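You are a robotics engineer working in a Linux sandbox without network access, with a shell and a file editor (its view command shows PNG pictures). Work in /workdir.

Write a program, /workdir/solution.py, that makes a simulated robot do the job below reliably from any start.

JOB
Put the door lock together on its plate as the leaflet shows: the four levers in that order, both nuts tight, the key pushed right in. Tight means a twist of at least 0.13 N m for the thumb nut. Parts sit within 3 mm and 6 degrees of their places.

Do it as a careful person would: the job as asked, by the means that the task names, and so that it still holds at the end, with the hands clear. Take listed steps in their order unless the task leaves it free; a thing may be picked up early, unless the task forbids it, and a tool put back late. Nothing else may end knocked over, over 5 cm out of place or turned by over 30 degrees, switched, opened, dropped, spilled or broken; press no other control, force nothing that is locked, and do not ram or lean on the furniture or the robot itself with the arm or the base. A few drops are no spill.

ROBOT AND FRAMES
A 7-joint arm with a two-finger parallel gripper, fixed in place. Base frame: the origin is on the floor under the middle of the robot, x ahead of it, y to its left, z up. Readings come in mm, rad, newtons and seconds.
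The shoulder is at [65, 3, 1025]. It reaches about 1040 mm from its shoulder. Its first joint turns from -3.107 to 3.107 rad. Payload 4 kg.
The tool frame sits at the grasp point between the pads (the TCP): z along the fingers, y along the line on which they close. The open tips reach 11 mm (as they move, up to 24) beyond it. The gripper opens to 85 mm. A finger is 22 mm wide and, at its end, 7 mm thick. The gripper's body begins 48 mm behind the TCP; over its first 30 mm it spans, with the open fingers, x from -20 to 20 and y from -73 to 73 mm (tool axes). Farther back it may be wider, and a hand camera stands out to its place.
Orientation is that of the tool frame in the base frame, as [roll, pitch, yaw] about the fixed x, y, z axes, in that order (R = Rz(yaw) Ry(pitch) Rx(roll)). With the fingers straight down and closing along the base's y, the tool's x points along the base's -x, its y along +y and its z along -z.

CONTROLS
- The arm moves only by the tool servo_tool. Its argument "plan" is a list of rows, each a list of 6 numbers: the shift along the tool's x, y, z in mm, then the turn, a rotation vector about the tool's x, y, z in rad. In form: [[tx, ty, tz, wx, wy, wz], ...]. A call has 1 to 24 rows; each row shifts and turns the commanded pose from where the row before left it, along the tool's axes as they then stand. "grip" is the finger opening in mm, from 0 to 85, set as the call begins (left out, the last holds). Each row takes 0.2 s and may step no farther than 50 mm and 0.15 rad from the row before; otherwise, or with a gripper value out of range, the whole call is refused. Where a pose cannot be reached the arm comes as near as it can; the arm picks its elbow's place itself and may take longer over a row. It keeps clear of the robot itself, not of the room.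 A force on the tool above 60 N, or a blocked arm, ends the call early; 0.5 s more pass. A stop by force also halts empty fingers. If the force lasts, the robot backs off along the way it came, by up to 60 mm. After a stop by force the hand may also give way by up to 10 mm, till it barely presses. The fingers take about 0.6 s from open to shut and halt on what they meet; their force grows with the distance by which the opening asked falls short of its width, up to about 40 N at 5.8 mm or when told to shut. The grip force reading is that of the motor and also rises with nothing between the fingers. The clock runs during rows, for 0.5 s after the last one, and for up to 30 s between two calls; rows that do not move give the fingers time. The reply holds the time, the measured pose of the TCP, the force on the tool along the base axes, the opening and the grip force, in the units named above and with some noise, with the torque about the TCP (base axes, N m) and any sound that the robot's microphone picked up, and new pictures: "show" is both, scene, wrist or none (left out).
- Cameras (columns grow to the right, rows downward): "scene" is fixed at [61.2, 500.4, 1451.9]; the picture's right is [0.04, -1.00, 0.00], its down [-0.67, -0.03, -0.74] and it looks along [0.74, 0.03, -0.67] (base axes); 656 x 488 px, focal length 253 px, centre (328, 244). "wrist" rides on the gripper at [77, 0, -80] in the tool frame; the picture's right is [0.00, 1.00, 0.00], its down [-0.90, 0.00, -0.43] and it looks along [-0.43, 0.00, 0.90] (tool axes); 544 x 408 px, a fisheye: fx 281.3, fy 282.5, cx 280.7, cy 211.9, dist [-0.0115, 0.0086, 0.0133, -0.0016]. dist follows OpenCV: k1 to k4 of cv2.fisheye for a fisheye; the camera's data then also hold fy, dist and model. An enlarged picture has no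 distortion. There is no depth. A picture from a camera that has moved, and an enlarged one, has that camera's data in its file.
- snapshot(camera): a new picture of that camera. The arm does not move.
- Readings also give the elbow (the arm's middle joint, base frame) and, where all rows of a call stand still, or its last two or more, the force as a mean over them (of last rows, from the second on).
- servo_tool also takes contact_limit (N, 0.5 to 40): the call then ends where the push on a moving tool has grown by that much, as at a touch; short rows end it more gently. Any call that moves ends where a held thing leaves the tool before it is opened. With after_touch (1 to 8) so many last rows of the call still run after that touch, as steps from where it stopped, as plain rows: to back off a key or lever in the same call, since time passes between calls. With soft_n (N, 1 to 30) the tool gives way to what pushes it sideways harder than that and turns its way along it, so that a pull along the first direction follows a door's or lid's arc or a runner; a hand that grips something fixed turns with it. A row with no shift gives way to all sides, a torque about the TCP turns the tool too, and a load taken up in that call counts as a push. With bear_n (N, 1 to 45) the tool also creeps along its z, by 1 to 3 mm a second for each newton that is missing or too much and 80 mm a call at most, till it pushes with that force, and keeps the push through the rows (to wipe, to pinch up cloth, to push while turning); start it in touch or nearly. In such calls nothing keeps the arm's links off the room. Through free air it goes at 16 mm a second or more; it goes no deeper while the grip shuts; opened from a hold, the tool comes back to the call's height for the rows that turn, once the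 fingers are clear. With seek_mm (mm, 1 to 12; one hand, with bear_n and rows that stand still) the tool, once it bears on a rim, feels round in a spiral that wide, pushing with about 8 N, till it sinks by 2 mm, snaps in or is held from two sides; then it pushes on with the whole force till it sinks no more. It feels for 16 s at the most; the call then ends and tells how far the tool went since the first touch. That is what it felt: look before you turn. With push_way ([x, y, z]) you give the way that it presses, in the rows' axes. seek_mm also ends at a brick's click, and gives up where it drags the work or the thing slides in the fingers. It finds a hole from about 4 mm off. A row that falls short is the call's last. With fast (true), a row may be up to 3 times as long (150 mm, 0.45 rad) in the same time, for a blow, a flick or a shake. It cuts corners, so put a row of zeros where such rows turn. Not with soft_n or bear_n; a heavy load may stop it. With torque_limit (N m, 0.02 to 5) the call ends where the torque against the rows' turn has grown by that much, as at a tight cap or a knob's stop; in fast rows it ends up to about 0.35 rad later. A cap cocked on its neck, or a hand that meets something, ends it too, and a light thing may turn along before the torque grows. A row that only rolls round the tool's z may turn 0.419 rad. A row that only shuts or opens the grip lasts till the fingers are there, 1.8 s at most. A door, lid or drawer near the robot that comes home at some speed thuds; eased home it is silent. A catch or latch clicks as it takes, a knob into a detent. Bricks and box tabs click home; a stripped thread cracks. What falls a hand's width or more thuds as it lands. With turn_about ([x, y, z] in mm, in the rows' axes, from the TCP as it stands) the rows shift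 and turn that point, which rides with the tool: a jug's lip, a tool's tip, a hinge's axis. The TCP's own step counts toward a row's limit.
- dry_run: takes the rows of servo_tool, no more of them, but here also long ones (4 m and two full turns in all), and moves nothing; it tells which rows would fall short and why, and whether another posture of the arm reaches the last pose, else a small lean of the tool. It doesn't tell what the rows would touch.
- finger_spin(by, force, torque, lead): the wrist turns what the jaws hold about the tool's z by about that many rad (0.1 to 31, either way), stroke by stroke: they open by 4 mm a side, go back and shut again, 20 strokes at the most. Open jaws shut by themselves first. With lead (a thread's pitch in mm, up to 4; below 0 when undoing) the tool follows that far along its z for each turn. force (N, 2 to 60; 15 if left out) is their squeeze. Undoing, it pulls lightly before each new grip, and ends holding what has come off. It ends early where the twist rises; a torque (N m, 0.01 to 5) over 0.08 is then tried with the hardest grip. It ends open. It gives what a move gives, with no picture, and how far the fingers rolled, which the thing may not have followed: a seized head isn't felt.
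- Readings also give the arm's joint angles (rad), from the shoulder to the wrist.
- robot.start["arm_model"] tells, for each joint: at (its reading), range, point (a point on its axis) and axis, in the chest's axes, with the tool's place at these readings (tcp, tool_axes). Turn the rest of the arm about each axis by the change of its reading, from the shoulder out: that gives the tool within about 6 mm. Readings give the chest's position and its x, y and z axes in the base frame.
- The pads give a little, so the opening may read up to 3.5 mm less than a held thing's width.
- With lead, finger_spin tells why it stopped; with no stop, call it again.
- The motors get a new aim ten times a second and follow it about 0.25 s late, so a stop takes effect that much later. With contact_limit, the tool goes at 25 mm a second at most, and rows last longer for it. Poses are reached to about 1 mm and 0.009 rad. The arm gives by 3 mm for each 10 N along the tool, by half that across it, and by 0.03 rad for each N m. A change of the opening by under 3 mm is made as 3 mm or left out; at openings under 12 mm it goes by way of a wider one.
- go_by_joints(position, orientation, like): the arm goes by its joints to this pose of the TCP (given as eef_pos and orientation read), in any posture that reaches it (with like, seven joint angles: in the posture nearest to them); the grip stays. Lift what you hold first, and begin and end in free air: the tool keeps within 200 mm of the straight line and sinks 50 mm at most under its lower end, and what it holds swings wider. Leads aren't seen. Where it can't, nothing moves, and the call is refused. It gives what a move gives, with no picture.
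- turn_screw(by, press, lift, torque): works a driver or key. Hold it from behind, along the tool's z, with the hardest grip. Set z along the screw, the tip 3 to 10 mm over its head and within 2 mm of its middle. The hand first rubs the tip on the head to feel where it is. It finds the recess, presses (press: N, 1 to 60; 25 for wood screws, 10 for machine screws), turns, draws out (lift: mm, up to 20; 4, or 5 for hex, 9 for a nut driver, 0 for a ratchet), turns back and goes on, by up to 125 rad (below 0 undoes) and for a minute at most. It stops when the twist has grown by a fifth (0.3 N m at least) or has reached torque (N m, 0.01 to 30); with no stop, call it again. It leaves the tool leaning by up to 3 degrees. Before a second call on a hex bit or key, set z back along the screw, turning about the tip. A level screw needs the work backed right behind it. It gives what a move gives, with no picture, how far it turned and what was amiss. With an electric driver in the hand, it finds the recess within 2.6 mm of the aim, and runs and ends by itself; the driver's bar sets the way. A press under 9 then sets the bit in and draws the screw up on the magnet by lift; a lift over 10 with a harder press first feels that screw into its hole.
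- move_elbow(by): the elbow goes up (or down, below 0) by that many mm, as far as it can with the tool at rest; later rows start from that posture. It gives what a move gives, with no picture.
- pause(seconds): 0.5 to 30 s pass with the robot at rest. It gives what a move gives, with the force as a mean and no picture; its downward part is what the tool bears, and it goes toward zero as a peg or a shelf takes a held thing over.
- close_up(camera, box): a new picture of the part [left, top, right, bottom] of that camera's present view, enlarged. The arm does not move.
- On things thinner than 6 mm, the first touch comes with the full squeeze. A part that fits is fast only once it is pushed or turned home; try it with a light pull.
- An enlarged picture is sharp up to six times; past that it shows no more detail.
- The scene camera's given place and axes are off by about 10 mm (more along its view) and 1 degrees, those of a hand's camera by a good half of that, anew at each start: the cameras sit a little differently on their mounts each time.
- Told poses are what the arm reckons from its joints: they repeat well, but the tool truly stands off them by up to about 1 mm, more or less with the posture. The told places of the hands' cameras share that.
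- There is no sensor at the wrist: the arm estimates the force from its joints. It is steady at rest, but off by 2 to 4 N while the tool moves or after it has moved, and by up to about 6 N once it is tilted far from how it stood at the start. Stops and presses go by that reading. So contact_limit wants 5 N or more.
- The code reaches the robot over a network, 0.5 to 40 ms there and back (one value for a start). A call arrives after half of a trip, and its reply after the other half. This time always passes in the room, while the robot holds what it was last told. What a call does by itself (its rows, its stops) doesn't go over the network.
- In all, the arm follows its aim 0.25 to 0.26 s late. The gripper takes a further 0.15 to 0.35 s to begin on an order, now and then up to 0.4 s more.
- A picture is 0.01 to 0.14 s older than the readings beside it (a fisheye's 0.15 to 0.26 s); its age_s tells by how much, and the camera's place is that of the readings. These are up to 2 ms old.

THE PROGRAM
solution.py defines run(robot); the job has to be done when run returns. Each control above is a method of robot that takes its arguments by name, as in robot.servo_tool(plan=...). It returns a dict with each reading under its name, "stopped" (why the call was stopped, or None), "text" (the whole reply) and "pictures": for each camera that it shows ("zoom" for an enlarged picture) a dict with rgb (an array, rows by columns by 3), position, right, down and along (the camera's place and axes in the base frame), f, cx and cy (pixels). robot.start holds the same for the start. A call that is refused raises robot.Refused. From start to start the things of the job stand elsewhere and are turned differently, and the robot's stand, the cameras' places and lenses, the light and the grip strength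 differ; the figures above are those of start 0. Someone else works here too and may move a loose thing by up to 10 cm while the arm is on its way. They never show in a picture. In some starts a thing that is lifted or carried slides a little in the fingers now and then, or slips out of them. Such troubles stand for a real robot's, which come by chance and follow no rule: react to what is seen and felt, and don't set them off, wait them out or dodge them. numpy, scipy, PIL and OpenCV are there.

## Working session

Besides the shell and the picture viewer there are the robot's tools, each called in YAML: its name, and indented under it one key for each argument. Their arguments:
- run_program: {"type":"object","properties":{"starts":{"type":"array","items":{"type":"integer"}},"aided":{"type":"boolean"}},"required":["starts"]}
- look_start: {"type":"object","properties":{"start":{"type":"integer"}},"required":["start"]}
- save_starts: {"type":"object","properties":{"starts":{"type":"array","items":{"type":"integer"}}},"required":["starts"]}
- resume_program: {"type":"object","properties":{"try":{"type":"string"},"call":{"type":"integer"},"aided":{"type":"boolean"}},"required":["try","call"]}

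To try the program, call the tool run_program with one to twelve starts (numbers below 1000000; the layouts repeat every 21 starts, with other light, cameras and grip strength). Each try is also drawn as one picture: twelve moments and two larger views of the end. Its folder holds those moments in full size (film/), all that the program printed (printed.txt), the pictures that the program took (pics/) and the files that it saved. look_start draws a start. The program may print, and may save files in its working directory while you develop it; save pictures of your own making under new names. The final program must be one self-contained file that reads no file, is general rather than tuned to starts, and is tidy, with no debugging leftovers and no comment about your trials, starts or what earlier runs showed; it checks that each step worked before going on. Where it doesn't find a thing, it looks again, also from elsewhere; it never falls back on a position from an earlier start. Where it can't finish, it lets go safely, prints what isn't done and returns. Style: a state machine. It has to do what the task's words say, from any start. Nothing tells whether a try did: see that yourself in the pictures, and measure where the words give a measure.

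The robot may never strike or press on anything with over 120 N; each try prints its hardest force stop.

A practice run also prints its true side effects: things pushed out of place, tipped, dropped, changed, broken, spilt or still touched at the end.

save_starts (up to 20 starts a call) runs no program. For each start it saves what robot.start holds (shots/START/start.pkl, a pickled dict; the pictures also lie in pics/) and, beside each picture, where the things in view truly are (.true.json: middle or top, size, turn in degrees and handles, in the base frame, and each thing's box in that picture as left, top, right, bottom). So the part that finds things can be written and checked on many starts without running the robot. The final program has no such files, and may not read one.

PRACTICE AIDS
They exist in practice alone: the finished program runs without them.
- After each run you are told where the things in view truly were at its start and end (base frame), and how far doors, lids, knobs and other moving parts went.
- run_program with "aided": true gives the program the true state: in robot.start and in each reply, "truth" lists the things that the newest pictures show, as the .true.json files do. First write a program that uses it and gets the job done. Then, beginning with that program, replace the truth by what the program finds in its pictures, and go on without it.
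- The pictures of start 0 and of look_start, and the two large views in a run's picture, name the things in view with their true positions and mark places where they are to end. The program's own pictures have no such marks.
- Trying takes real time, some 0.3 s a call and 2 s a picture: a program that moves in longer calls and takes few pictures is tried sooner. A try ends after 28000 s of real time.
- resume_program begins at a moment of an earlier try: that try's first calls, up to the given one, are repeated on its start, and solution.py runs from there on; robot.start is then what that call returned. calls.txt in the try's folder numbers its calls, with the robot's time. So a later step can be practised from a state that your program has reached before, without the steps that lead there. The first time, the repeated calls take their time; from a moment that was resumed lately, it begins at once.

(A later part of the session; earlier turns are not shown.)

```bash
cd /workdir && cat src/e_arm.py src/f_bench.py
```

```text
# ------------------------------------------------------------------------------------------- the arm

STILL = [0.0] * 6
CAMERA_PLACE = (77.0, 0.0, -80.5)


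class Trouble(Exception):
    """A step did not go as planned."""


def camera_of(data):
    pose = shift(*data['position'])
    pose[:3, :3] = Rotation.from_matrix(np.c_[data['right'], data['down'], data['along']]).as_matrix()
    return pose


class Arm:
    """Moves the tool, takes pictures, and knows which poses the arm reaches with its elbow up."""

    def __init__(self, robot):
        self.robot, self.lens, self.offset = robot, robot.start['pictures']['wrist'], np.zeros(3)
        self.note(robot.start)
        self.told_mount = self.mount = inverse(self.pose) @ camera_of(self.lens)
        self.told_mount[:3, 3] = CAMERA_PLACE
        model = robot.start['arm_model']
        points = np.array(model['point']) + robot.start['chest position']
        self.shoulder = np.r_[points[0, :2], points[1, 2]]
        self.upper, self.fore = np.linalg.norm(points[3] - points[1]), np.linalg.norm(points[5] - points[3])
        self.hand = np.linalg.norm(np.array(model['tcp']) + robot.start['chest position'] - points[5])
        self.limits = np.array(model['range'])

    def rest(self):
        """The arm lags behind its aim and pictures behind the readings, so it has to have stood still for a moment."""
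        if not self.rested:
            self.note(self.robot.pause(seconds=1.0))
            self.rested = True

    def note(self, reply):
        self.reply, self.rested = reply, False
        self.pose = shift(*(reply['eef_pos'] + self.offset))
        self.pose[:3, :3] = Rotation.from_euler('xyz', reply['orientation']).as_matrix()
        self.opening = float(np.clip(reply['grip_width'], 0, 85))
        return reply

    def joints_for(self, pose, spare=0.1):
        """Joint angles with the elbow up, or None where they don't leave this much to spare."""
        wrist = pose[:3, 3] - self.hand * pose[:3, 2] - self.shoulder
        distance = np.linalg.norm(wrist)
        bend = (distance ** 2 - self.upper ** 2 - self.fore ** 2) / (2 * self.upper * self.fore)
        if not np.cos(self.limits[3, 1] - 0.05 - spare) < bend < np.cos(0.28 + spare):
            return None
        elbow, base = np.arccos(bend), np.arctan2(wrist[1], wrist[0])
        lean = np.arccos(wrist[2] / distance) - np.arctan2(self.fore * np.sin(elbow), self.upper + self.fore * bend)
        rest = (turn('y', -np.degrees(lean + elbow)) @ turn('z', -np.degrees(base)) @ pose @ turn('z', 180))[:3, :3]
        joints = np.array([base, lean, 0, elbow, -np.arctan2(rest[1, 2], rest[0, 2]), np.arccos(np.clip(rest[2, 2], -1, 1)),
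                           -np.arctan2(rest[2, 1], -rest[2, 0])])
        within = (np.abs(joints) < self.limits[:, 1] - spare)[[0, 1, 5]].all()
        return joints if within and joints[5] * np.cos(joints[4]) > -0.15 - (0.1 - spare) else None

    def at_ease(self, pose):
        """Whether the arm reaches the pose with its wrist well bent."""
        joints = self.joints_for(pose)
        return joints is not None and joints[5] * np.cos(joints[4]) > 0.15

    def contorted(self):
        joints = self.reply['joint angles']
        return abs(joints[2]) > 1.1 or self.at_ease(self.pose) and (joints[5] < 0 or abs(joints[4]) > 2.2)

    def bearing(self, point):
        return np.degrees(np.arctan2(*(point - self.shoulder)[1::-1]))

    def turn_to(self, goal):
        """By how many degrees the tool has to swivel to get to this pose, the way round that its last joint allows."""
        joints = self.reply['joint angles']
        sides = [self.bearing(pose[:3, 3] - self.hand * pose[:3, 2]) for pose in (self.pose, goal)]
        wound = sides[0] + np.degrees(joints[6] + joints[4] * np.cos(joints[5]))
        return sides[1] + wrap(swivel(goal) - sides[1]) - wound - wrap(swivel(self.pose) - wound)

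    def follow(self, poses, **options):
        """Runs through the poses and comes to rest; says whether something stopped the arm."""
        rows = [untwist(inverse(a) @ b).tolist() for a, b in zip([self.pose] + poses, poses)]
        rows += [] if 'contact_limit' in options else [STILL] * 6
        for first in range(0, len(rows), 24):
            if self.note(self.robot.servo_tool(plan=rows[first:first + 24], **options))['stopped']:
                return True
        self.rested = 'contact_limit' not in options
        return False

    def move(self, goal, step=20.0, **options):
        self.rest()
        return self.follow(line(self.pose, goal, step), **options)

    def settle(self, goal):
        """Takes out what is left between the tool and its goal."""
        for _ in range(4):
            self.rest()
            error = untwist(inverse(self.pose) @ goal)
            if np.linalg.norm(error / (0.35, 0.35, 0.6, 0.007, 0.007, 0.007)) < 1:
                return
            if self.move(goal):
                raise Trouble('the arm was stopped')

    def grip(self, opening):
        self.note(self.robot.servo_tool(plan=[STILL] * 6, grip=float(opening)))
        self.rested = True

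    def lookout(self, bearing):
        """A pose in free air from which the camera looks out at this bearing."""
        return shift(*self.shoulder) @ turn('z', bearing) @ shift(340, 0, 20) @ turn('y', -40) @ DOWN

    def unwind(self):
        """Goes by the joints into the usual posture, at a lookout close by."""
        for side, height in itertools.product((0, 25, -25), (0, 50)):
            goal = raised(self.lookout(self.bearing(self.pose[:3, 3]) + side), height)
            angles = Rotation.from_matrix(goal[:3, :3]).as_euler('xyz')
            with contextlib.suppress(self.robot.Refused):
                self.note(self.robot.go_by_joints(position=goal[:3, 3].tolist(), orientation=angles.tolist(),
                                                  like=self.joints_for(goal, 0.0).tolist()))
                return

    def raise_elbow(self):
        if abs(self.reply['joint angles'][2]) > 0.3:
            self.note(self.robot.move_elbow(by=120))

    def picture(self, data):
        """Takes in a picture, and brings the tool's told place into line with the camera's."""
        tool = camera_of(data) @ inverse(self.told_mount)
        error = (tool - self.pose)[:3, 3]
        self.offset, self.pose = self.offset + error, shift(*error) @ self.pose
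        return Picture(data, tool, self.opening, self.mount)

    def snapshot(self):
        self.rest()
        return self.picture(self.robot.snapshot(camera='wrist')['pictures']['wrist'])

    def close_up(self, points):
        """An enlarged picture of the room that these points span."""
        self.rest()
        lens = Picture(self.lens, self.pose, self.opening, self.mount)
        pixels = np.clip(lens.project(points), 0, lens.size)
        half = min(max(np.ptp(pixels, axis=0).max() / 2 + 4, lens.size[0] / 12), 165)
        middle = (pixels.min(0) + pixels.max(0)) / 2
        box = np.r_[np.clip(middle - half, 0, lens.size - 40), np.clip(middle + half, 40, lens.size)]
        return self.picture(self.robot.close_up(camera='wrist', box=[int(side) for side in box])['pictures']['zoom'])


# ----------------------------------------------------------------------- moving and looking at the bench

SIGHTS = ((0.3, 0.05), (-0.3, 0.5), (-0.3, 0.05), (0.3, 0.5), (0.0, 0.75), (0.6, 0.3), (-0.6, 0.3), (0.0, -0.3))
GOOD_FIT = 0.55


class Bench:
    """What is known of the bench, and how to move over it and look at it."""

    def __init__(self, arm):
        self.arm = arm
        self.lock, self.fixed = None, Boxes()
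        self.loose, self.built, self.carried = [], [], None

    def settle_on(self, lock):
        self.lock, self.fixed = lock, (furniture() + PLATE.boxes).at(lock)

    def obstacles(self, without=None):
        return sum((thing.boxes for thing in self.loose + self.built if thing is not without), self.fixed)

    def blockers(self, without=None):
        return self.obstacles(without).grown(-1.5)

    def body(self):
        """All that moves with the tool, in the tool's frame."""
        return fingers(self.arm.opening) + WRIST + (self.carried.boxes if self.carried else Boxes())

    def clearance(self, pose, body, obstacles, spare=0.1):
        return -np.inf if self.arm.joints_for(pose, spare) is None else body.at(pose).gap(obstacles)

    def route(self, goal, step, margin=8.0):
        """The poses along the shortest of a few ways that keep clear of everything, also of parts that were moved."""
        arm, start, body, obstacles = self.arm, self.arm.pose, self.body(), self.obstacles()
        ends = [(pose, body.at(pose).gap(obstacles) - 0.5) for pose in (start, goal)]
        strays = Boxes.of((*BENCH_TOP[0], *BENCH_TOP[1], BENCH, BENCH + 22)).at(self.lock)
        way_round = arm.turn_to(goal)

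        def clear(poses, obstacles, growth):
            return all(self.clearance(pose, body, obstacles, 0.0)
                       >= min([margin] + [least + growth * np.linalg.norm(pose[:3, 3] - end[:3, 3]) for end, least in ends])
                       for pose in poses[::-1])

        def exits(end):
            home = unit((arm.shoulder - end[:3, 3]) * (1, 1, 0))
            poses = [end] + [raised(end, height) for height in (20, 40, 65, 95, 130)]
            poses += [end @ shift(z=-back) for back in (30, 60, 100, 150)]
            poses += [shift(*(home * back)) @ raised(end, height) for back, height in ((60, 30), (100, 80), (150, 150))]
            return [pose for pose in poses if clear(line(end, pose, 12), obstacles, 0)]

        ways = [[start, a, b, goal] for a, b in itertools.product(exits(start), exits(goal))]
        ways.sort(key=lambda way: np.linalg.norm(np.diff([pose[:3, 3] for pose in way], axis=0), axis=1).sum())
        for _, a, b, _ in ways:
            if clear(line(a, b, 12, way_round), obstacles + strays, 0.3):
                return line(start, a, step) * (a is not start) + line(a, b, step, way_round) + line(b, goal, step) * (b is not goal)
        raise Trouble('there is no free way')

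    def travel(self, goal):
        arm, step = self.arm, 18 if self.carried else 30
        arm.raise_elbow()
        arm.rest()
        if arm.contorted():
            note('UNWIND', arm.reply['joint angles'])
            arm.follow(self.route(shift(*(arm.lookout(arm.bearing(arm.pose[:3, 3])) - arm.pose)[:3, 3]) @ arm.pose, step))
            arm.unwind()
            arm.rest()
        for _ in range(2):
            if arm.follow(self.route(goal, step)):
                raise Trouble('the arm was stopped on its way')
            if np.linalg.norm(arm.pose[:3, 3] - goal[:3, 3]) < 4:
                return
        raise Trouble('the arm fell short')

    def viewpoint(self, target, sight, distance, yaws=None):
        """A tool pose from which the camera sees the target along this sight, which is given in the lock's frame."""
        arm, body, obstacles = self.arm, self.body(), self.obstacles()
        sight = self.lock[:3, :3] @ unit(np.r_[sight, -1.0])
        present = heading(arm.pose) - heading(self.lock)
        yaws = yaws or sorted(range(0, 360, 30), key=lambda yaw: abs(wrap(yaw - present)))
        for share, yaw in itertools.product((0, 0.5, 1, 1.5), yaws):
            pose = (twist(share * untwist(swing(-UP, sight))) @ turn('z', heading(self.lock)) @ turn('x', 12 * share ** 2)
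                    @ turn('z', yaw) @ DOWN)
            pose[:3, 3] = target - distance * sight - pose[:3, :3] @ arm.mount[:3, 3]
            x, y, z = sight @ pose[:3, :3]
            if -0.1 < -x / z < 0.5 and abs(y / z) < 0.5 and arm.at_ease(pose) and self.clearance(pose, body, obstacles) > 15:
                return pose
        return None

    def scan(self):
        """Looks round from where the arm stands and brings the list of loose parts up to date."""
        picture = self.arm.snapshot()
        kinds = [kind for kind in KINDS if self.wanted(kind)]
        candidates = sorted(part_candidates(picture, self.lock, kinds), key=lambda item: (item[1].is_round, -item[0]))
        for thing in list(self.loose):
            shows = any(kind is thing.kind and np.linalg.norm((pose[:3, 3] - thing.middle)[:2]) < 14 for _, kind, pose in candidates)
            if not shows and self.in_plain_view(picture, thing) and self.look_at(thing)[0] < GOOD_FIT:
                self.loose.remove(thing)
        for _, kind, pose in candidates:
            spot = Boxes.of((-2, 2, -2, 2, -12, 12)).at(pose)
            known = [thing for thing in self.loose + self.built if thing.share > 0.75]
            if (angle_between(pose[:3, 3] - picture.camera[:3, 3], -UP) < 36
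                    and sum(thing.kind is kind and thing in self.loose for thing in known) < self.wanted(kind)
                    and all(spot.gap(thing.boxes) > 2 for thing in known)):
                self.examine(kind, kind.guesses(pose[:3, 3], heading(pose), self.lock[2, 3] + BENCH + (5 if kind in LEVERS else 1)))

    def in_plain_view(self, picture, thing):
        corners = thing.boxes.grown(2).corners()
        corners = corners[corners[:, 2] > thing.middle[2]]
        return (picture.shows(corners, self.blockers(thing)).all()
                and angle_between(thing.middle - picture.camera[:3, 3], -UP) < 32)

    def look_at(self, thing):
        """How well, and in which pose, a part shows close to where it is thought to be."""
        picture = self.arm.close_up(thing.boxes.grown(10).corners())
        share, pose = locate(thing.kind, [picture], [thing.pose], 4, self.blockers(thing), (1.5, 1.5, 0.2, 0.3, 0.3, 1))
        note('last look', share, untwist(inverse(thing.pose) @ pose))
        keep('last', thing.kind, [picture], pose)
        return share, pose

    def wanted(self, kind):
        """How many parts of this kind should lie about."""
        return sum(step.kind is kind for step in STEPS[len(self.built) + bool(self.carried):])

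    def things(self, kind):
        return [thing for thing in self.loose if thing.kind is kind]

    def examine(self, kind, guesses):
        """Takes a close look at a place and notes the part if it is there."""
        picture = self.arm.close_up(Thing(kind, guesses[0]).boxes.grown(18).corners())
        share, pose = locate(kind, [picture], guesses, 14, self.blockers())
        thing = Thing(kind, pose, share)
        note('examine', kind.name, share, self.show(pose), truth(kind, pose))
        keep('examine', kind, [picture], pose)
        rivals = [other for other in self.loose + self.built if thing.boxes.grown(-1.2).gap(other.boxes.grown(-1.2)) < 0
                  or other.kind is kind and np.linalg.norm(other.middle - thing.middle) < 10]
        if share > GOOD_FIT and all(other.share < share for other in rivals):
            self.loose = [other for other in self.loose if other not in rivals] + [thing]
            if len(self.things(kind)) > self.wanted(kind):
                self.loose.remove(min(self.things(kind), key=lambda other: other.share))

    def show(self, pose):
        local = inverse(self.lock) @ pose
        return np.r_[local[:3, 3], Rotation.from_matrix(local[:3, :3]).as_euler('xyz', degrees=True)].round(1)

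    def measure(self, thing, guesses):
        """Finds a part's exact pose from two sides; says whether it is there."""
        kind, pictures, used = thing.kind, [], []
        outline = carry(thing.pose, kind.shape.points)
        for sight in SIGHTS:
            if len(used) == 2 or any(np.hypot(*np.subtract(sight, other)) < 0.44 for other in used):
                continue
            pose = self.viewpoint(thing.middle, sight, 200)
            if pose is None or self.blockers(thing).hide((pose @ self.arm.mount)[:3, 3], outline).mean() > 0.6:
                continue
            self.travel(pose)
            pictures.append(self.arm.close_up(thing.boxes.grown(12).corners()))
            used.append(sight)
        if not pictures:
            raise Trouble(f'the {kind.name} cannot be looked at')
        share, pose = locate(kind, pictures, [thing.pose] + guesses, 12, self.blockers(thing))
        note('measure', kind.name, share, self.show(pose), used, truth(kind, pose))
        keep('measure', kind, pictures, pose)
        if share > GOOD_FIT:
            thing.pose, thing.share = self.grounded(kind, pose), share
        return share > GOOD_FIT

    def grounded(self, kind, pose):
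        """The pose made exact where the part lies flat on the bench."""
        level = self.lock[2, 3] + BENCH
        if angle_between(pose[:3, 2], UP) < (6 if kind.is_round else 2.5):
            middle = carry(pose, kind.middle)
            if abs(middle[2] - kind.middle[2] - level) < 1.3:
                return shift(*middle[:2], level + kind.middle[2]) @ turn('z', heading(pose)) @ shift(*-kind.middle)
        return pose
```

```bash
cd /workdir && sed -n 1,270p src/g_job.py
```

```text
# ------------------------------------------------------------------------------------------- the job

SLIDES = sorted(itertools.product((0, 6, -6, 12, -12, 20, -20, 30, -30), (0, 4, -4, 8, -8), (0, 4, 8)),
                key=lambda slide: np.abs(slide) @ (0.4, 1, 1))
PATIENCE = 10
FAIR_GRASP = 7
NUT_TORQUES = (0.2, 0.2, 0.18, 0.16, 0.15, 0.15)


class State(enum.Enum):
    FIND_PLATE = enum.auto()
    CALIBRATE = enum.auto()
    SURVEY = enum.auto()
    LOCATE = enum.auto()
    DRAG = enum.auto()
    PICK = enum.auto()
    SET_DOWN = enum.auto()
    ALIGN = enum.auto()
    INSERT = enum.auto()
    TIGHTEN = enum.auto()
    PRESS = enum.auto()
    RELEASE = enum.auto()
    CHECK = enum.auto()
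    RECOVER = enum.auto()
    FINISH = enum.auto()
    DONE = enum.auto()


class Job:
    """The state machine; each state is a method that returns the next state."""

    def __init__(self, robot):
        self.robot, self.arm = robot, Arm(robot)
        self.bench = Bench(self.arm)
        self.part = self.plan = self.width = self.seat = self.lift = self.plate = None
        self.doubted, self.tight, self.undone = np.zeros(3), False, []
        self.visits = collections.Counter()

    def run(self, state=State.FIND_PLATE):
        while state is not State.DONE:
            self.visits[state] += 1
            if self.visits[state] > PATIENCE:
                state = State.FINISH
            note('STATE', state.name, self)
            try:
                state = getattr(self, state.name.lower())()
            except (Trouble, self.robot.Refused) as trouble:
                print(f'{state.name.lower()}: {trouble}')
                state = State.RECOVER

    @property
    def step(self):
        return STEPS[len(self.bench.built)]

    # The plate and the camera

    def find_plate(self):
        arm = self.arm
        first = arm.bearing(arm.pose[:3, 3])
        if arm.contorted():
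            arm.unwind()
        for bearing in (0, 45, -45, 90, -90):
            arm.raise_elbow()
            arm.rest()
            goal = arm.lookout(first + bearing)
            arm.follow(line(arm.pose, goal, 30, arm.turn_to(goal)))
            for _, pose in plate_candidates(arm.snapshot(), 763):
                if pose[:3, 1] @ (pose[:3, 3] - arm.shoulder) < 0:
                    pose = pose @ turn('z', 180)
                pose = pose @ shift(x=6)
                picture = arm.close_up(PLATE.boxes.at(pose).grown(30).corners())
                match, pose = best_of(picture.search(PLATE, [pose @ turn('z', a) for a in np.arange(-6, 7, 1.5)], 18))
                if match > 0.55:
                    self.bench.settle_on(pose)
                    return State.CALIBRATE
        raise Trouble('the plate is not to be seen')

    def calibrate(self):
        """Finds the plate's pose and the camera's mount together, from views all round."""
        arm, bench = self.arm, self.bench
        pictures, x, share, rough = [], np.zeros(12), 0.0, bench.lock
        prior = np.r_[10, 10, 8, 0.004, 0.004, 0.05, 4, 4, 8, 0.01, 0.01, 0.01]
        for yaw, front, side, distance in ((90, 5, 0, 250), (110, 28, 0, 210), (180, 5, 15, 200), (180, 5, -25, 190),
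                                           (0, 5, 25, 190), (0, 5, -15, 200)):
            for outward in (0, 8, 16, 24):
                pose = bench.lock @ turn('x', front + outward) @ turn('y', side) @ turn('z', yaw) @ DOWN
                pose = pose @ shift(*(distance * unit(np.array([0.2, 0, -1])) - arm.mount[:3, 3]))
                if arm.at_ease(pose) and bench.clearance(pose, bench.body(), bench.obstacles()) > 15:
                    break
            else:
                continue
            bench.travel(pose)
            pictures.append(arm.close_up(PLATE.boxes.at(bench.lock).corners()))
            if len(pictures) == 1:
                rough = best_of(pictures[0].search(PLATE, [rough @ turn('z', a) for a in np.arange(-6, 7, 1.5)], 30))[1]
            x, share = fit_edges(PLATE, pictures, lambda x: ([rough @ twist(x[:6])] * len(pictures), arm.told_mount @ twist(x[6:])),
                                 prior, (7, 5, 4, 3, 2, 1.5, 1, 0.6, 0.5), start=x)
            arm.mount = arm.told_mount @ twist(x[6:])
            lock = rough @ twist(x[:6])
            bench.settle_on(shift(*lock[:3, 3]) @ turn('z', heading(lock)))
        note('calibrated', len(pictures), share, bench.lock[:3, 3], x[6:9], np.degrees(x[3:5]))
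        if len(pictures) < 3 or share < 0.55:
            raise Trouble('the pictures of the plate do not agree')
        return State.SURVEY

    # Finding and taking a part

    def survey(self):
        bench = self.bench
        for x in (290, 170, 50, -70, -185):
            pose = bench.viewpoint(carry(bench.lock, np.array([x, -50, BENCH])), (-0.05, 0.05), 300, (0, 180, 30, 150, 90))
            if pose is not None:
                bench.travel(pose)
                if x == 290 and bench.wanted(KEY) > len(bench.things(KEY)):
                    bench.examine(KEY, [bench.lock @ shift(*KEY_BLOCK)])
                bench.scan()
        return State.LOCATE

    def locate(self):
        bench, kind = self.bench, self.step.kind
        if not bench.things(kind):
            print(f'locate: the {kind.name} is not to be seen')
            return State.SURVEY if self.visits[State.SURVEY] < 3 else State.FINISH
        seat = (bench.lock @ self.step.seat)[:3, 3]
        self.part = min(bench.things(kind), key=lambda thing: np.linalg.norm(thing.middle - seat))
        floor = self.part.boxes.corners()[:, 2].min()
        found = bench.measure(self.part, [] if kind is KEY else kind.guesses(self.part.middle, heading(self.part.pose), floor))
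        if not found:
            print(f'locate: the {kind.name} is no longer in its place')
            bench.loose.remove(self.part)
        bench.scan()
        if self.part not in bench.loose:
            return State.LOCATE
        cost, *self.plan = self.choose_grasp(self.part)
        drag = self.choose_drag(self.part, cost) if cost > FAIR_GRASP and kind.slides and self.visits[State.DRAG] < 5 else None
        if not drag and cost == np.inf:
            raise Trouble(f'the {kind.name} cannot be reached')
        self.plan = drag or self.plan
        note('plan', cost, bool(drag))
        return State.DRAG if drag else State.PICK

    def room_at(self, tool, width, obstacles):
        """The cost and the opening with which the hand can come to this pose and close, or None."""
        if any(self.arm.joints_for(tool @ shift(z=-back)) is None for back in (0, 55)):
            return None
        for cost, play, margin in ((0, 6, 3.0), (1, 4, 2.0), (3, 2.5, 0.8)):
            opening = min(85, max(width + 2 * play, 14))
            hand = padded_hand(opening, width, margin)
            if all(hand.at(tool @ shift(z=-back)).gap(obstacles) > 0 for back in (0, 25, 55)):
                return cost + 3 * (not self.arm.at_ease(tool)), opening
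        return None

    def seating(self, held, width):
        """How a part held like this can go in: (cost, seat in the lock's frame, height to let go at), or None."""
        bench, step = self.bench, self.step
        hand, obstacles = padded_hand(min(85, max(width + 8, 15)), width, 0.8, 0.8), bench.obstacles(self.part)
        yaws = [90 + yaw - heading(inverse(held)) for yaw in EVERY_WAY] if step.kind.is_round else [0]
        for lift, yaw in itertools.product(np.arange(*step.lifts, 0.7), yaws):
            seat = step.seat @ turn('z', yaw)
            tools = [bench.lock @ raised(seat, height) @ inverse(held) for height in (lift, step.hover)]
            if step.kind is NUT and angle_between(tools[0][:3, 2], -UP) > 6:
                return None
            if all(bench.clearance(tool, hand, obstacles) > 0 for tool in tools):
                return lift / 5, seat, lift
        return None

    def choose_grasp(self, part):
        """The best grasp and its opening; one with which the part can go straight in is much preferred."""
        obstacles, best = self.bench.obstacles(part), (np.inf, None, None)
        for grasp in part.kind.grasps:
            if grasp.cost >= best[0]:
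                break
            room = self.room_at(part.pose @ grasp.pose, grasp.width, obstacles)
            if room and grasp.cost + room[0] < best[0]:
                seating = self.seating(inverse(grasp.pose), grasp.width)
                lean = angle_between((part.pose @ grasp.pose)[:3, 2], -UP)
                cost = grasp.cost + room[0] + lean / 30 + (seating[0] if seating else 8)
                best = min(best, (cost, grasp, room[1]), key=lambda item: item[0])
        return best

    def pressing(self, point, obstacles):
        """Tool poses that set a corner of the shut fingertips on a point, the most upright first."""
        poses = []
        for lean, yaw in itertools.product((12, -12, 20, 25, 30, 35, 40), (-90, 90)):
            pose = turn('z', heading(self.bench.lock)) @ turn('x', lean) @ turn('z', yaw) @ DOWN
            corners = carry(pose, np.array([[side, 0, finger_reach(0)] for side in (-11, 11)]))
            poses.append(shift(*(point - corners[corners[:, 2].argmin()])) @ pose)
        return [pose for pose in poses if all(self.bench.clearance(raised(pose, height), SHUT_HAND, obstacles) > 0 for height in (0, 25))]

    def choose_drag(self, part, cost):
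        """How to slide a part to where it is easier to take: the tool's pose on it and the shift, or None."""
        bench, obstacles, face = self.bench, self.bench.obstacles(part), part.boxes.part([0])
        half, normal = face.halves[0, 2], part.pose[:3, 2] * np.sign(part.pose[2, 2])
        supports = bench.fixed.grown((-2.5, 6, 0))
        limits = np.array(BENCH_TOP) + (30, 0)
        points = face.centres + (np.mgrid[-1:1:41j, -1:1:11j, :1].reshape(3, -1).T * (face.halves - 2.5)) @ face.axes[0].T
        floors = supports.floors(points)
        floor = floors[points[:, 2] - half - floors < 5].max(initial=0)
        uphill = -normal * (1, 1, 0)
        aim = part.middle + (60 * uphill if angle_between(normal, UP) > 15 else -5 * bench.lock[:3, 1])
        point = min(points[abs(floors - floor) < 1], key=lambda point: np.linalg.norm(point - aim), default=aim)
        flat = shift(*point[:2], floor + half) @ swing(normal, UP) @ shift(*-point) @ part.pose
        walls = obstacles.part(obstacles.tops > floor + 1)
        tools = self.pressing(np.r_[point[:2], floor + 2 * half], obstacles)

        def awkwardness(move):
            moved = Thing(part.kind, shift(*move) @ flat)
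            place, room = carry(inverse(bench.lock), moved.middle)[:2], moved.boxes.gap(walls, 15)
            outside = (place - np.clip(place, *limits.T)).any()
            return (max(place[1] - 15, 0) + 15 - room) / 5 + np.linalg.norm(move) / 100 + 50 * outside, room

        now, least = awkwardness(np.zeros(3))
        best = (min(cost, 60) + now - 1, None)
        for angle in range(0, 360, 10) if least > -1 else ():
            ends, free = [], tools
            for distance in range(5, 160, 5):
                move = distance * (bench.lock @ turn('z', angle))[:3, 0]
                score, room = awkwardness(move)
                free = [tool for tool in free if bench.clearance(shift(*move) @ tool, SHUT_HAND, obstacles) > 0]
                if not free or room < min(least, 2) or abs(supports.floors((point + move)[None])[0] - floor) > 1:
                    break
                ends += [(-score, (free[0], move))] * (distance >= 20)
            if ends and -best_of(ends)[0] < min(best[0], now + 0.5):
                score, drag = best_of(ends)
                pose, part.pose = part.pose, shift(*drag[1]) @ flat
                best = min(best, (min(self.choose_grasp(part)[0], 60) - score, drag), key=lambda item: item[0])
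                part.pose = pose
        return best[1]

    def still_there(self):
        """A last look at the part from close by; a poor one is overruled once the part was found in the same place again."""
        share, pose = self.bench.look_at(self.part)
        middle = self.part.middle
        if share > GOOD_FIT and np.linalg.norm(carry(pose, self.part.kind.middle) - middle) < 2.5:
            self.part.pose = pose
        elif np.linalg.norm(middle - self.doubted) > 2:
            print(f'the {self.part.kind.name} seems to have moved')
            self.doubted = middle
            return False
        return True

    def drag(self):
        """Presses the shut fingertips on the part and slides it along."""
        arm, bench, (tool, move) = self.arm, self.bench, self.plan
        note('drag', bench.show(tool), bench.lock[:3, :3].T @ move)
        arm.grip(0)
        bench.travel(raised(tool, 25))
        if not self.still_there():
            return State.LOCATE
        lead, tool = shift(*-3 * unit(move)), raised(tool, -3)
        if arm.move(lead @ raised(tool, 6), 3, contact_limit=12):
            raise Trouble('the fingers met something')
        stopped = arm.follow(line(arm.pose, tool, 1.5) + line(tool, shift(*move) @ tool, 4), contact_limit=30)
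        note('dragged', stopped, arm.reply['contact_force'])
        keep('dragged', self.part.kind, [arm.close_up(self.part.boxes.at(shift(*move)).grown(20).corners())], shift(*move) @ self.part.pose)
        self.part.pose = shift(*((arm.pose - tool)[:3, 3] * (1, 1, 0))) @ self.part.pose
        arm.move(raised(arm.pose, 25), 4)
        return State.LOCATE

    def pick(self):
        arm, bench, part, (grasp, opening) = self.arm, self.bench, self.part, self.plan
        note('grasp', bench.show(bench.lock @ grasp.pose), grasp.width, opening)
        arm.grip(opening)
        bench.travel(part.pose @ grasp.pose @ shift(z=-55))
        arm.move(part.pose @ grasp.pose @ shift(z=-30), 8)
        if not self.still_there():
            return State.LOCATE
        goal = part.pose @ grasp.pose
        if arm.move(goal, 4, contact_limit=12) and np.linalg.norm(arm.pose[:3, 3] - goal[:3, 3]) > 2:
            raise Trouble('the fingers met something')
```

```bash
cd /workdir && sed -n 270,510p src/g_job.py; cat dev/debug.py
```

```text
            raise Trouble('the fingers met something')
        arm.settle(goal)
        note('at grasp', untwist(inverse(goal) @ arm.pose), arm.reply['contact_force'])
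        arm.grip(grasp.width - 9 if grasp.width > 22 else 0)
        note('gripped', arm.opening, arm.reply['grip_force'], arm.reply['contact_force'])
        self.width = grasp.width
        bench.loose.remove(part)
        bench.carried = Thing(part.kind, inverse(arm.pose) @ part.pose)
        self.check_grip()
        self.plate, self.seat = bench.lock, self.step.seat @ turn('z', heading(part.pose) - heading(bench.lock))
        across, up = self.misfit(part.pose, 0)
        if part.kind is NUT and across < 2.5 and -2 < up < 8 and angle_between(arm.pose[:3, 2], -UP) < 6:
            return State.TIGHTEN
        lift = next((height for height in (12, 20, 28, 36) if part.boxes.at(shift(z=height)).gap(bench.obstacles()) > 3), 44)
        stopped = arm.move(raised(arm.pose, lift), 4, contact_limit=25)
        self.check_grip()
        if stopped:
            raise Trouble(f'the {part.kind.name} does not come up')
        return State.ALIGN

    def holding(self):
        return self.bench.carried is not None and max(self.width - 4.5, 1.5) < self.arm.opening < self.width + 2.5

    def check_grip(self):
        if not self.holding():
            raise Trouble(f'the {self.step.kind.name} is not in the fingers')

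    def free_spots(self, kind):
        """Poses to put a part down in, the nearest first; for a lever the rack comes before the bare bench."""
        bench, obstacles = self.bench, self.bench.obstacles()
        racks = [shift(-180, y, BENCH + 8) for y in range(-110, 40, 10) if kind in LEVERS]
        places = [shift(x, y, BENCH) for x in range(-120, 300, 20) for y in range(-160, 40, 20)]
        for spots, yaws in ((racks, (0, 180)), (places, range(0, 360, 45))):
            spots.sort(key=lambda spot: np.linalg.norm((bench.lock @ spot - self.arm.pose)[:3, 3]))
            poses = [bench.lock @ spot @ turn('z', yaw) @ shift(*-kind.middle[:2]) for spot in spots for yaw in yaws]
            yield [pose for pose in poses if kind.shape.boxes.grown((12, 12, 0)).at(raised(pose, 0.5)).gap(obstacles) > 0]

    def drop_pose(self, spot, lean, hand, obstacles):
        """The tool's pose that holds the part just over the spot, leaning by at most so much toward an upright tool."""
        carried = self.bench.carried
        middle = shift(*carry(spot, carried.kind.middle))
        righting = untwist(swing((spot @ inverse(carried.pose))[:3, 2], -UP))
        pose = middle @ twist(unit(righting) * min(np.radians(lean), np.linalg.norm(righting))) @ inverse(middle) @ spot
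        tool = raised(pose @ inverse(carried.pose), spot[2, 3] - carried.kind.shape.boxes.at(pose).corners()[:, 2].min())
        if self.bench.clearance(raised(tool, 20), hand, obstacles) > 0:
            for lift in np.arange(0.5, 6):
                if self.bench.clearance(raised(tool, lift), hand, obstacles) > 0:
                    return raised(tool, lift)
        return None

    def set_down(self):
        """Puts the part down where it can be taken again in a better way."""
        arm, bench, kind = self.arm, self.bench, self.step.kind
        self.measure_held()
        opening = min(85, max(self.width + 10, 15))
        hand, obstacles = padded_hand(opening, self.width, 2, 0.5), bench.obstacles()
        good = list(itertools.islice((grasp for grasp in kind.grasps if self.seating(inverse(grasp.pose), grasp.width)), 6))
        for spots in self.free_spots(kind):
            for lean, spot in itertools.product((0, 15, 30, 45) if kind in LEVERS else (0, 8), spots):
                tool = self.drop_pose(spot, lean, hand, obstacles)
                if tool is not None and any(self.room_at(spot @ grasp.pose, grasp.width, obstacles) for grasp in good):
                    note('spot', bench.show(spot), lean, bench.show(tool @ bench.carried.pose))
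                    bench.travel(raised(tool, 20))
                    arm.move(tool, 2, contact_limit=6)
                    self.let_go(opening)
                    bench.loose.append(Thing(kind, spot))
                    return State.LOCATE
        raise Trouble(f'there is no room to put the {kind.name} down')

    def let_go(self, opening):
        self.arm.grip(opening)
        self.bench.carried = None
        self.arm.move(self.arm.pose @ shift(z=-45), 6)

    # Putting a part in

    def measure_held(self):
        """Finds the part's pose in the fingers, where it may have slid; says whether it could be made out."""
        arm, carried = self.arm, self.bench.carried
        arm.rest()
        self.check_grip()
        picture = arm.close_up(carried.boxes.at(arm.pose).grown(12).corners())
        pinch = arm.pose @ shift(z=finger_reach(self.width) - 4)
        share, seen = fit_held(carried.kind.shape, picture, arm.pose @ carried.pose, pinch, self.bench.blockers())
        note('held', share, untwist(inverse(pinch) @ seen @ inverse(arm.pose @ carried.pose) @ pinch) * (1, 1, 1, 57, 57, 57), truth(carried.kind, seen))
        keep('held', carried.kind, [picture], seen)
        if share > GOOD_FIT:
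            carried.pose = inverse(arm.pose) @ seen
        return share > GOOD_FIT

    def measure_plate(self):
        """The plate's pose as it shows from here, since the told pose of the tool is a little off in each posture."""
        arm, bench = self.arm, self.bench
        picture = arm.close_up(PLATE.boxes.part(slice(1, None)).at(bench.lock).corners())
        blockers = sum((thing.boxes for thing in bench.built), bench.carried.boxes.at(arm.pose)).grown(1)
        pose, share = fit_pose(PLATE, [picture], bench.lock, (1, 1, 0.3, 0.05, 0.05, 0.2), (1.5, 1, 0.6, 0.5), blockers)
        note('plate', share, untwist(inverse(bench.lock) @ pose) * (1, 1, 1, 57, 57, 57))
        keep('plate', None, [picture], pose)
        return pose if share > 0.5 else bench.lock

    def tool_for(self, height):
        """The tool's pose that holds the part this high over its seat."""
        return self.plate @ raised(self.seat, height) @ inverse(self.bench.carried.pose)

    def align(self):
        arm, bench = self.arm, self.bench
        self.plate = bench.lock
        for attempt in range(4):
            seating = self.seating(bench.carried.pose, self.width)
            if seating is None:
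                return State.SET_DOWN
            _, self.seat, self.lift = seating
            error = untwist(inverse(arm.pose) @ self.tool_for(self.step.hover))
            if attempt and np.linalg.norm(error[:3]) < 3 and np.linalg.norm(error[3:]) < 0.04:
                return State.INSERT
            bench.travel(self.tool_for(self.step.hover))
            if not self.measure_held():
                raise Trouble(f'the {self.step.kind.name} cannot be made out in the fingers')
            self.plate = self.measure_plate()
        raise Trouble(f'the {self.step.name} does not come to rest in the fingers')

    def misfit(self, pose, height):
        """How far a part's extremities are from where they should be at this height over the seat: across and up."""
        kind, ideal = self.step.kind, self.plate @ raised(self.seat, height)
        points = np.array([[0, 0, 0], 2 * kind.middle]) if kind.is_round else kind.shape.boxes.corners()
        miss = carry(pose, points) - carry(ideal, points)
        return np.linalg.norm(miss[:, :2], axis=1).max(), max(miss[:, 2], key=abs)

    def insert(self):
        arm, bench, step = self.arm, self.bench, self.step
        arm.settle(self.tool_for(step.hover))
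        goal = self.tool_for(self.lift)
        stopped = arm.move(goal, 2, contact_limit=7)
        if step.kind is not KEY:
            self.measure_held()
        across, up = self.misfit(arm.pose @ bench.carried.pose, self.lift)
        note('inserted', stopped, self.lift, untwist(inverse(goal) @ arm.pose)[:3], arm.reply['contact_force'], 'misfit', across, up)
        if across > 3 or up > {NUT: 4.5, KEY: 12}.get(step.kind, 3.5):
            raise Trouble(f'the {step.name} does not go in')
        return {NUT: State.TIGHTEN, KEY: State.PRESS}.get(step.kind, State.RELEASE)

    def spin(self, angle, force, torque):
        """Turns the nut on; gives the reason if the turning stopped."""
        reply = self.arm.note(self.robot.finger_spin(by=angle, force=force, torque=torque, lead=1.0))
        note('spin', angle, torque, reply['eef_pos'], reply['joint angles'][6], reply['fingers rolled'], reply['strokes'])
        return reply['stopped'] or ''

    def tighten(self):
        """Runs the nut down its stud, then takes it afresh and proves the twist."""
        grasp = self.tool_for(0)
        self.bench.carried = None
        any(self.spin(31, 15, 0.17) for _ in range(4))
        self.arm.settle(grasp)
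        self.tight = any('rose to the torque' in self.spin(2, 30, torque) for torque in NUT_TORQUES)
        return State.RELEASE

    def press(self):
        """Pushes the key down until it bears on the plate, and takes the load off it again."""
        arm = self.arm
        bears = arm.move(self.tool_for(-6), 1, contact_limit=8)
        arm.rest()
        self.check_grip()
        up = self.misfit(arm.pose @ self.bench.carried.pose, 0)[1]
        note('press', bears, up, arm.reply['contact_force'])
        if up > 2.5:
            raise Trouble('the key does not go right in')
        arm.move(self.tool_for(up + 0.5), 1)
        note('unloaded', untwist(inverse(self.tool_for(0)) @ arm.pose) * (1, 1, 1, 57, 57, 57), arm.reply['contact_force'])
        return State.RELEASE

    def release(self):
        self.let_go(min(85, max(self.width + 8, 15)))
        return State.CHECK

    def check(self):
        """Looks from two sides whether the part sits in its place."""
        bench, step = self.bench, self.step
        self.plate, part = bench.lock, Thing(step.kind, bench.lock @ self.seat)
        bench.loose.append(part)
        found = bench.measure(part, [])
        across, up = self.misfit(part.pose, 0)
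        if step.kind is KEY:
            bow = (inverse(bench.lock @ self.seat @ BOW) @ part.pose @ BOW)[:3, 3]
            sits = np.hypot(*bow[:2]) < 5.5 and abs(bow[2]) < 2.5 and abs(wrap(heading(part.pose) - heading(bench.lock))) < 6
            note('bow', bow, heading(part.pose) - heading(bench.lock))
        else:
            sits = across < 2.8 and abs(up) < 2
        note('check', step.name, found, sits, across, up, self.tight)
        unproven = step.kind is NUT and not self.tight
        if not found or not sits or unproven and self.visits[State.TIGHTEN] < 3:
            print(f'check: the {step.name} does not sit right')
            if not found:
                bench.loose.remove(part)
            return State.LOCATE
        self.undone += [f'the twist of the {step.name}'] * unproven
        bench.loose.remove(part)
        bench.built.append(Thing(step.kind, bench.lock @ self.seat))
        self.visits.clear()
        return State.LOCATE if len(bench.built) < len(STEPS) else State.FINISH

    def recover(self):
        """Backs off after a trouble; a part that is no longer held is looked for again."""
        arm, bench = self.arm, self.bench
        if self.visits[State.CALIBRATE] and not self.visits[State.SURVEY] or bench.lock is None:
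            return State.FIND_PLATE
        arm.rest()
        if self.holding():
            height = (inverse(bench.lock @ self.step.seat) @ arm.pose @ bench.carried.pose)[2, 3]
            arm.move(raised(arm.pose, np.clip(self.step.hover - height, 0, 40)), 4, contact_limit=20)
            return State.ALIGN if self.visits[State.RECOVER] % 2 or self.step.kind is KEY else State.SET_DOWN
        if bench.carried and arm.opening > 1.5:
            arm.grip(min(85, arm.opening + 8))
        bench.carried, place = None, arm.pose[:3, 3] * (1, 1, 0) + (bench.lock[2, 3] + BENCH) * UP
        arm.move(arm.pose @ shift(z=-45), 6)
        pose = bench.viewpoint(place, (0.05, 0.05), 260)
        if pose is not None:
            bench.travel(pose)
            bench.scan()
        return State.LOCATE

    def finish(self):
        """Puts down what is still held, takes the hand clear and tells what is left undone."""
        arm, bench = self.arm, self.bench
        with contextlib.suppress(Trouble, self.robot.Refused):
            if self.holding():
                self.set_down()
        with contextlib.suppress(Trouble, self.robot.Refused):
            if bench.lock is not None:
                bench.travel(arm.lookout(arm.bearing(bench.lock[:3, 3])))
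        undone = self.undone + [step.name for step in STEPS[len(bench.built):]]
        print('Not done: ' + ', '.join(undone) if undone else 'The lock is assembled.')
        return State.DONE


def run(robot):
    Job(robot).run()


# ---- development only
import pickle, os, time
np.set_printoptions(precision=2, suppress=True, linewidth=200)
_log = open('log.txt', 'w') if not os.environ.get('OFFLINE') else None
_n = [0]
_job = [None]
def note(*a):
    if a[0] == 'STATE':
        job = _job[0] = a[2]; b = job.bench
        a = ('==', a[1], job.step.name if len(b.built) < len(STEPS) else '', 't=%.0f' % job.arm.reply['time'], 'call', _calls[0], 'cpu %.0f' % time.process_time())
        if _log: pickle.dump(dict(state=a[1], call=_calls[0], lock=b.lock, mount=job.arm.mount, told=job.arm.told_mount, start={k: v for k, v in _start[0].items()}if _calls[0]==0 else None, pose=job.arm.pose, opening=job.arm.opening,
                 loose=[(t.kind.name, t.pose) for t in b.loose], built=[(t.kind.name, t.pose) for t in b.built],
                 carried=b.carried and (b.carried.kind.name, b.carried.pose), part=b.loose.index(job.part) if job.part in b.loose else None,
                 rest={k: v for k, v in vars(job).items() if k not in ('robot', 'arm', 'bench', 'part', 'visits', 'plan')}), open('state_%03d_%s.pkl' % (_calls[0], a[1]), 'wb'))
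    print(*[round(float(x), 2) if isinstance(x, (float, np.floating)) else x for x in a], file=_log, flush=True)
def keep(tag, kind, pictures, pose):
    _n[0] += 1
    if _log: pickle.dump((tag, kind and kind.name, [(p.data, p.tool, p.opening, p.mount) for p in pictures], pose), open('keep_%03d_%s.pkl' % (_n[0], tag), 'wb'))
_calls = [0]
_truth = [None]
def truth(kind, pose):
    if not _truth[0]: return ''
    m = carry(pose, kind.middle); same = [t for t in _truth[0] if t['name'].endswith(kind.name) and 'knurled' not in t['name'] and t['name'] not in ('hex key', 'allen key')]
    if not same: return 'T:none'
    t = min(same, key=lambda t: np.linalg.norm(m - t['centre'])); d = m - t['centre']
    return 'T:%s d=%s tilt=%d/%d yaw%+d' % ('ok' if np.linalg.norm(d) < 3 + 1.5 * (kind is KEY) else 'OFF', d.round(1), angle_between(pose[:3, 2], UP), t['tilt'], 0 if kind.is_round else wrap(heading(pose) - t['yaw']))
_start = [None]
class _Counted:
    def __init__(s, r): s._r = r; s.start = r.start; s.Refused = r.Refused
    def __getattr__(s, k):
        def f(**kw):
            out = getattr(s._r, k)(**kw); _calls[0] += 1
            if out.get('truth'): _truth[0] = out['truth']
            if out.get('stopped'): note('  stopped:', k, out['stopped'])
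            for line in out['text'].splitlines():
                if any(w in line for w in ('sound', 'heard', 'thud', 'click', 'microphone')): note('  sound:', line)
            if 'left the tool' in (out.get('stopped') or ''): note('  DROP at', _job[0].bench.show(shift(*out['eef_pos']))[:3], out['grip_width'])
            return out
        return f
_print = print
def print(*a, **k):
    if 'file' not in k and _log: _print('!!', *a, file=_log, flush=True)
    _print(*a, **k)
RESUME = None
def restore(job, d):
    b = job.bench; K = {k.name: k for k in KINDS}
    job.arm.mount = d['mount']; b.settle_on(d['lock'])
    b.loose = [Thing(K[k], p) for k, p in d['loose']]; b.built = [Thing(K[k], p) for k, p in d['built']]
    b.carried = d['carried'] and Thing(K[d['carried'][0]], d['carried'][1])
    vars(job).update({k: v for k, v in d['rest'].items() if k not in ('setbacks', 'visits')}); job.part = None if d['part'] is None else b.loose[d['part']]
def run(robot):
    _start[0] = robot.start
    r = _Counted(robot)
    if RESUME:
        r.start, d = pickle.loads(__import__('base64').b64decode(RESUME))
        _start[0] = r.start
        job = Job(r); job.arm.note(robot.start); restore(job, d)
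        _calls[0] = d['call']
        job.run(State[d['state']])
    else:
        Job(r).run()
```

```bash
cd /workdir && cat dev/t_hunt2.py dev/t_tint.py dev/lib.py dev/resume.py dev/brief.py dev/exp_drop.py; ls runs | tail -20
```

```text
import time
exec(open('/workdir/dev/lib.py').read())
rng=np.random.default_rng(0); ims=[]
for f in sorted(glob.glob('/workdir/runs/038_*/drops.pkl')):
    for i,r in enumerate(pickle.load(open(f,'rb'))):
        tag=f.split('start')[1].split('/')[0]+':%d'%i
        if not r['close'] or (len(sys.argv)>1 and tag not in sys.argv[1:]): continue
        k=KIND[r['kind']]; ps=[Picture(*p) for p in r['close']]; c=np.array(r['truth']['centre'],float); lock=r['lock']
        obst=sum((Thing(KIND[a],b).boxes for a,b in r['loose']),(furniture()+PLATE.boxes).at(lock))
        floor=max(obst.floors((c+(0,0,0))[None])[0],lock[2,3]+BENCH); eye=ps[0].camera[:3,3]
        place=eye+(c-eye)*(floor+k.size.min()/2+5-eye[2])/(c[2]-eye[2])+np.r_[rng.uniform(-6,6,2),0]; place[2]=floor
        t0=time.time()
        s,pose=locate(k,ps[:1],k.tumbles(place),16,obst.grown(-1.5),(4,4,10,12,10,6))
        t1=time.time()
        s2,pose2=locate(k,ps,[pose],12,obst.grown(-1.5),(4,4,10,12,10,6))
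        print(tag,k.name,'true tilt',r['truth']['tilt'],'| %.2f tilt %d'%(s,angle_between(pose[:3,2],UP)),carry(pose,k.middle)-c,'| %.2f tilt %d'%(s2,angle_between(pose2[:3,2],UP)),carry(pose2,k.middle)-c,'%.1fs'%(t1-t0),flush=True)
exec(open('/workdir/dev/lib.py').read())
res=collections.defaultdict(list)
def wood_of(run,lock):
    out=[]
    for f in sorted(glob.glob(run+'/pics/*_wrist.json'))[2:7]:
        d=json.load(open(f)); d['rgb']=cv2.imread(f[:-4]+'png')[:,:,::-1]
        p=Picture(d,camera_of(d),85,np.eye(4)); p.hand=Boxes()
        v=TopView(p,raised(lock,BENCH),np.ravel(BENCH_TOP),0.3); out.append(np.median(tint(v.rgb)[v.valid>0],0))
    return np.median(out,0)
for run in sorted(glob.glob('/workdir/runs/03[47]_*')):
    lock=pickle.load(open(sorted(glob.glob(run+'/state_*'))[-1],'rb'))['lock']
    if lock is None: continue
    wood=wood_of(run,lock)
    for f in sorted(glob.glob(run+'/keep_*measure.pkl')):
        tag,k,ps,pose=kept(f)
        t=np.mean([p.tint_of(k.shape,pose,Boxes()) for p in ps],0)-wood
        res[k.name].append(t)
for run in sorted(glob.glob('/workdir/runs/038_*')): pass
for n,v in res.items():
    v=np.array(v); k=KIND[n]; d=np.linalg.norm((v-k.tint)/k.spread,axis=1)
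    print(n,len(v),v.mean(0),v.std(0),'d max',np.sort(d)[-3:],'others',{o.name[:6]:round(float(np.linalg.norm((v-o.tint)/o.spread,axis=1).min()),1) for o in LEVERS if k in LEVERS+(BOLT,) and o is not k})
import glob, pickle, sys, json, os
for _f in sorted(glob.glob('/workdir/src/[a-z]_*.py')): exec(compile(open(_f).read(), _f, 'exec'))
np.set_printoptions(precision=2, suppress=True, linewidth=170)
class Fake:
    def __init__(s, n): s.start = pickle.load(open(f'/workdir/shots/{n}/start.pkl', 'rb'))
def tile(ims, cols, out='/workdir/dev/t1.png'):
    W=max(i.shape[1] for i in ims); H=max(i.shape[0] for i in ims)
    ims=[cv2.copyMakeBorder(i,0,H-i.shape[0],0,W-i.shape[1],cv2.BORDER_CONSTANT) for i in ims]
    while len(ims)%cols: ims.append(np.zeros_like(ims[0]))
    cv2.imwrite(out,np.vstack([np.hstack(ims[i:i+cols]) for i in range(0,len(ims),cols)]))
def overlay(pic, items=(), text='', gamma=1.0):
    im=(255*(pic.rgb[:,:,::-1]/255.)**gamma).astype(np.uint8).copy()
    for it in items:
        shape,pose=it[:2]; col=it[2] if len(it)>2 else (0,0,255)
        pts,_,_,o=pic.edges_of(shape,pose,Boxes())
        for q,k in zip(pic.project(carry(pose,pts)),o): cv2.circle(im,(int(q[0]*16),int(q[1]*16)),14,col if k else (255,255,0),-1,cv2.LINE_AA,4)
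    cv2.putText(im,text,(4,16),0,.5,(255,255,255),1,cv2.LINE_AA)
    return im
def load(n, run=None):
    f=sorted(glob.glob(f'/workdir/runs/{run or "0??"}_start{n}/data.pkl'))[-1]
    d=pickle.load(open(f,'rb'))
    for k in ('cal','survey'): d[k]=[Picture(a,b,c,d['mount']) for a,b,c in d[k]]
    return d
def note(*a): print(*[round(float(x), 2) if isinstance(x, (float, np.floating)) else x for x in a])
def keep(*a): pass
def truth(*a): return ''
KIND={k.name:k for k in KINDS}
def kept(f):
    tag,k,ps,pose=pickle.load(open(f,'rb')); return tag,KIND.get(k),[Picture(*p) for p in ps],pose
# usage: resume.py run call [STATE]  -> solution.py that goes on from that state
import sys,glob,pickle,base64,os,re
os.system('sh /workdir/dev/build.sh')
run,call=sys.argv[1],int(sys.argv[2])
f=sorted(glob.glob(f'/workdir/runs/{run}/state_{call:03d}_{sys.argv[3] if len(sys.argv)>3 else "*"}.pkl'),key=os.path.getmtime)[0]
d=pickle.load(open(f,'rb'))
n=run.split('start')[1].split('_')[0]
st=pickle.load(open(sorted(glob.glob(f'/workdir/runs/*_start{n}/state_000*.pkl'))[-1],'rb'))['start']
st={k:v for k,v in st.items() if k!='truth'}; w=dict(st['pictures']['wrist']); w['rgb']=w['rgb']*0; st['pictures']={'wrist':w}
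import zlib
s=open('/workdir/solution.py').read().replace('RESUME = None','RESUME = %r'%base64.b64encode(zlib.compress(pickle.dumps((st,d))))).replace("pickle.loads(__import__('base64').b64decode(RESUME))","pickle.loads(__import__('zlib').decompress(__import__('base64').b64decode(RESUME)))")
open('/workdir/solution.py','w').write(s); print(f)
import sys,glob,re
for f in sorted(glob.glob(f'/workdir/runs/{sys.argv[1]}/log.txt')):
    L=open(f).read().splitlines(); print('##',f.split('/')[-2],[l for l in L if l.startswith('==')][-1][3:]); st=''
    for l in L:
        if l.startswith('=='): st=' '.join(l.split(' t=')[0].split()[1:])+' c'+l.split('call ')[1].split()[0]
        bad=l.startswith('!!') and 'assembled' not in l or 'sound' in l or l.startswith('== SET_DOWN') or ('stopped' in l and 'force on the tool changed' not in l and 'finger_spin' not in l)
        if l.startswith(('measure','held')) and 'T:OFF' in l: bad=True
        if l.startswith('held'):
            v=[float(x) for x in re.search(r'\[(.*?)\]',l).group(1).split()]
            if max(map(abs,v[:3]))>2.2 or max(map(abs,v[3:]))>4 or float(l.split()[1])<.6: bad=True
        if bad: print('  ',st,'|',l[:150])

import random
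def run(robot):
    _start[0] = robot.start
    r = _Counted(robot); job = Job(r); _job[0] = job; arm, bench = job.arm, job.bench
    rnd = random.Random(int(abs(robot.start['eef_pos'][0] * 10)))
    job.find_plate(); job.calibrate(); job.survey()
    out = []
    global STEPS
    ALL = list(STEPS)
    order = [10, 8, 5, 9, 6, 1, 3, 0, 7]
    for i in order:
        try:
            STEPS[:] = [ALL[i]] + [s for s in ALL if s is not ALL[i]]
            fresh = [t for t in bench.things(ALL[i].kind) if not hasattr(t, 'dropped')]
            if not fresh: continue
            job.part = fresh[0]; kind = job.part.kind
            if not bench.measure(job.part, []): continue
            cost, *job.plan = job.choose_grasp(job.part)
            if cost == np.inf: continue
            if job.pick() is not State.ALIGN: continue
            job.plate = bench.lock; job.seat = job.step.seat
            s = job.seating(bench.carried.pose, job.width)
            if s: job.seat = s[1]
            arm.raise_elbow(); arm.rest()
            way = bench.route(job.tool_for(job.step.hover), 18)
            n = rnd.randrange(1, len(way) + 1)
            arm.follow(way[:n])
            at = arm.pose @ bench.carried.pose
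            nxt = way[n:n + 3]
            arm.follow(nxt, grip=float(min(85, job.width + 12))) if nxt else arm.grip(min(85, job.width + 12))
            bench.carried = None
            arm.move(raised(arm.pose, 45), 8)
            place = carry(at, kind.middle); place[2] = bench.lock[2, 3] + BENCH
            bench.travel(bench.viewpoint(place, (0.05, 0.05), 280))
            wide = arm.snapshot()
            names = [t for t in _truth[0] if t['name'].endswith(kind.name) and 'knurled' not in t['name']]
            names = [t for t in names if all(np.linalg.norm(o.middle[:2] - t['centre'][:2]) > 4 for o in bench.things(kind))]
            rec = dict(kind=kind.name, at=at, lock=bench.lock, wide=(wide.data, wide.tool, wide.opening, wide.mount), loose=[(t.kind.name, t.pose) for t in bench.loose], close=[], truth=None)
            if names:
                t = min(names, key=lambda t: np.linalg.norm(place - t['centre'])); c = np.array(t['centre'], float)
                rec['truth'] = t
                note('DROPPED', kind.name, 'from', bench.show(shift(*carry(at, kind.middle)))[:3], 'to', bench.show(shift(*c))[:3], 'tilt', t['tilt'])
                half = np.linalg.norm(np.ptp(kind.shape.boxes.corners(), axis=0)) / 2
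                for sight in ((0.3, 0.05), (-0.3, 0.5)):
                    pose = bench.viewpoint(c, sight, 200)
                    if pose is None: continue
                    bench.travel(pose)
                    p = arm.close_up(Boxes.of((-half - 10, half + 10, -half - 10, half + 10, -8, 8)).at(shift(*c)).corners())
                    rec['close'].append((p.data, p.tool, p.opening, p.mount))
                rec['truth'] = min([t for t in _truth[0] if t['name'] == rec['truth']['name']], key=lambda t: np.linalg.norm(c - t['centre']), default=t)
                thing = Thing(kind, shift(*c) @ turn('z', t['yaw']) @ shift(*-kind.middle)); thing.dropped = True
                if kind is KEY: thing.pose = raised(thing.pose, -28)
                bench.loose.append(thing)
            else:
                note('DROPPED', kind.name, 'from', bench.show(shift(*carry(at, kind.middle)))[:3], 'not in view')
            out.append(rec); pickle.dump(out, open('drops.pkl', 'wb'))
        except (Trouble, robot.Refused) as e:
            note('trouble', e); bench.carried = None; arm.grip(min(85, arm.opening + 10)); arm.move(raised(arm.pose, 40), 8)
032_start13
033_start0
034_start1
034_start13
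034_start17
034_start2
034_start5
034_start6
035_start17
036_start5
037_start2
037_start3
037_start4
037_start5
037_start7
037_start8
038_start10
038_start11
038_start12
038_start9
```

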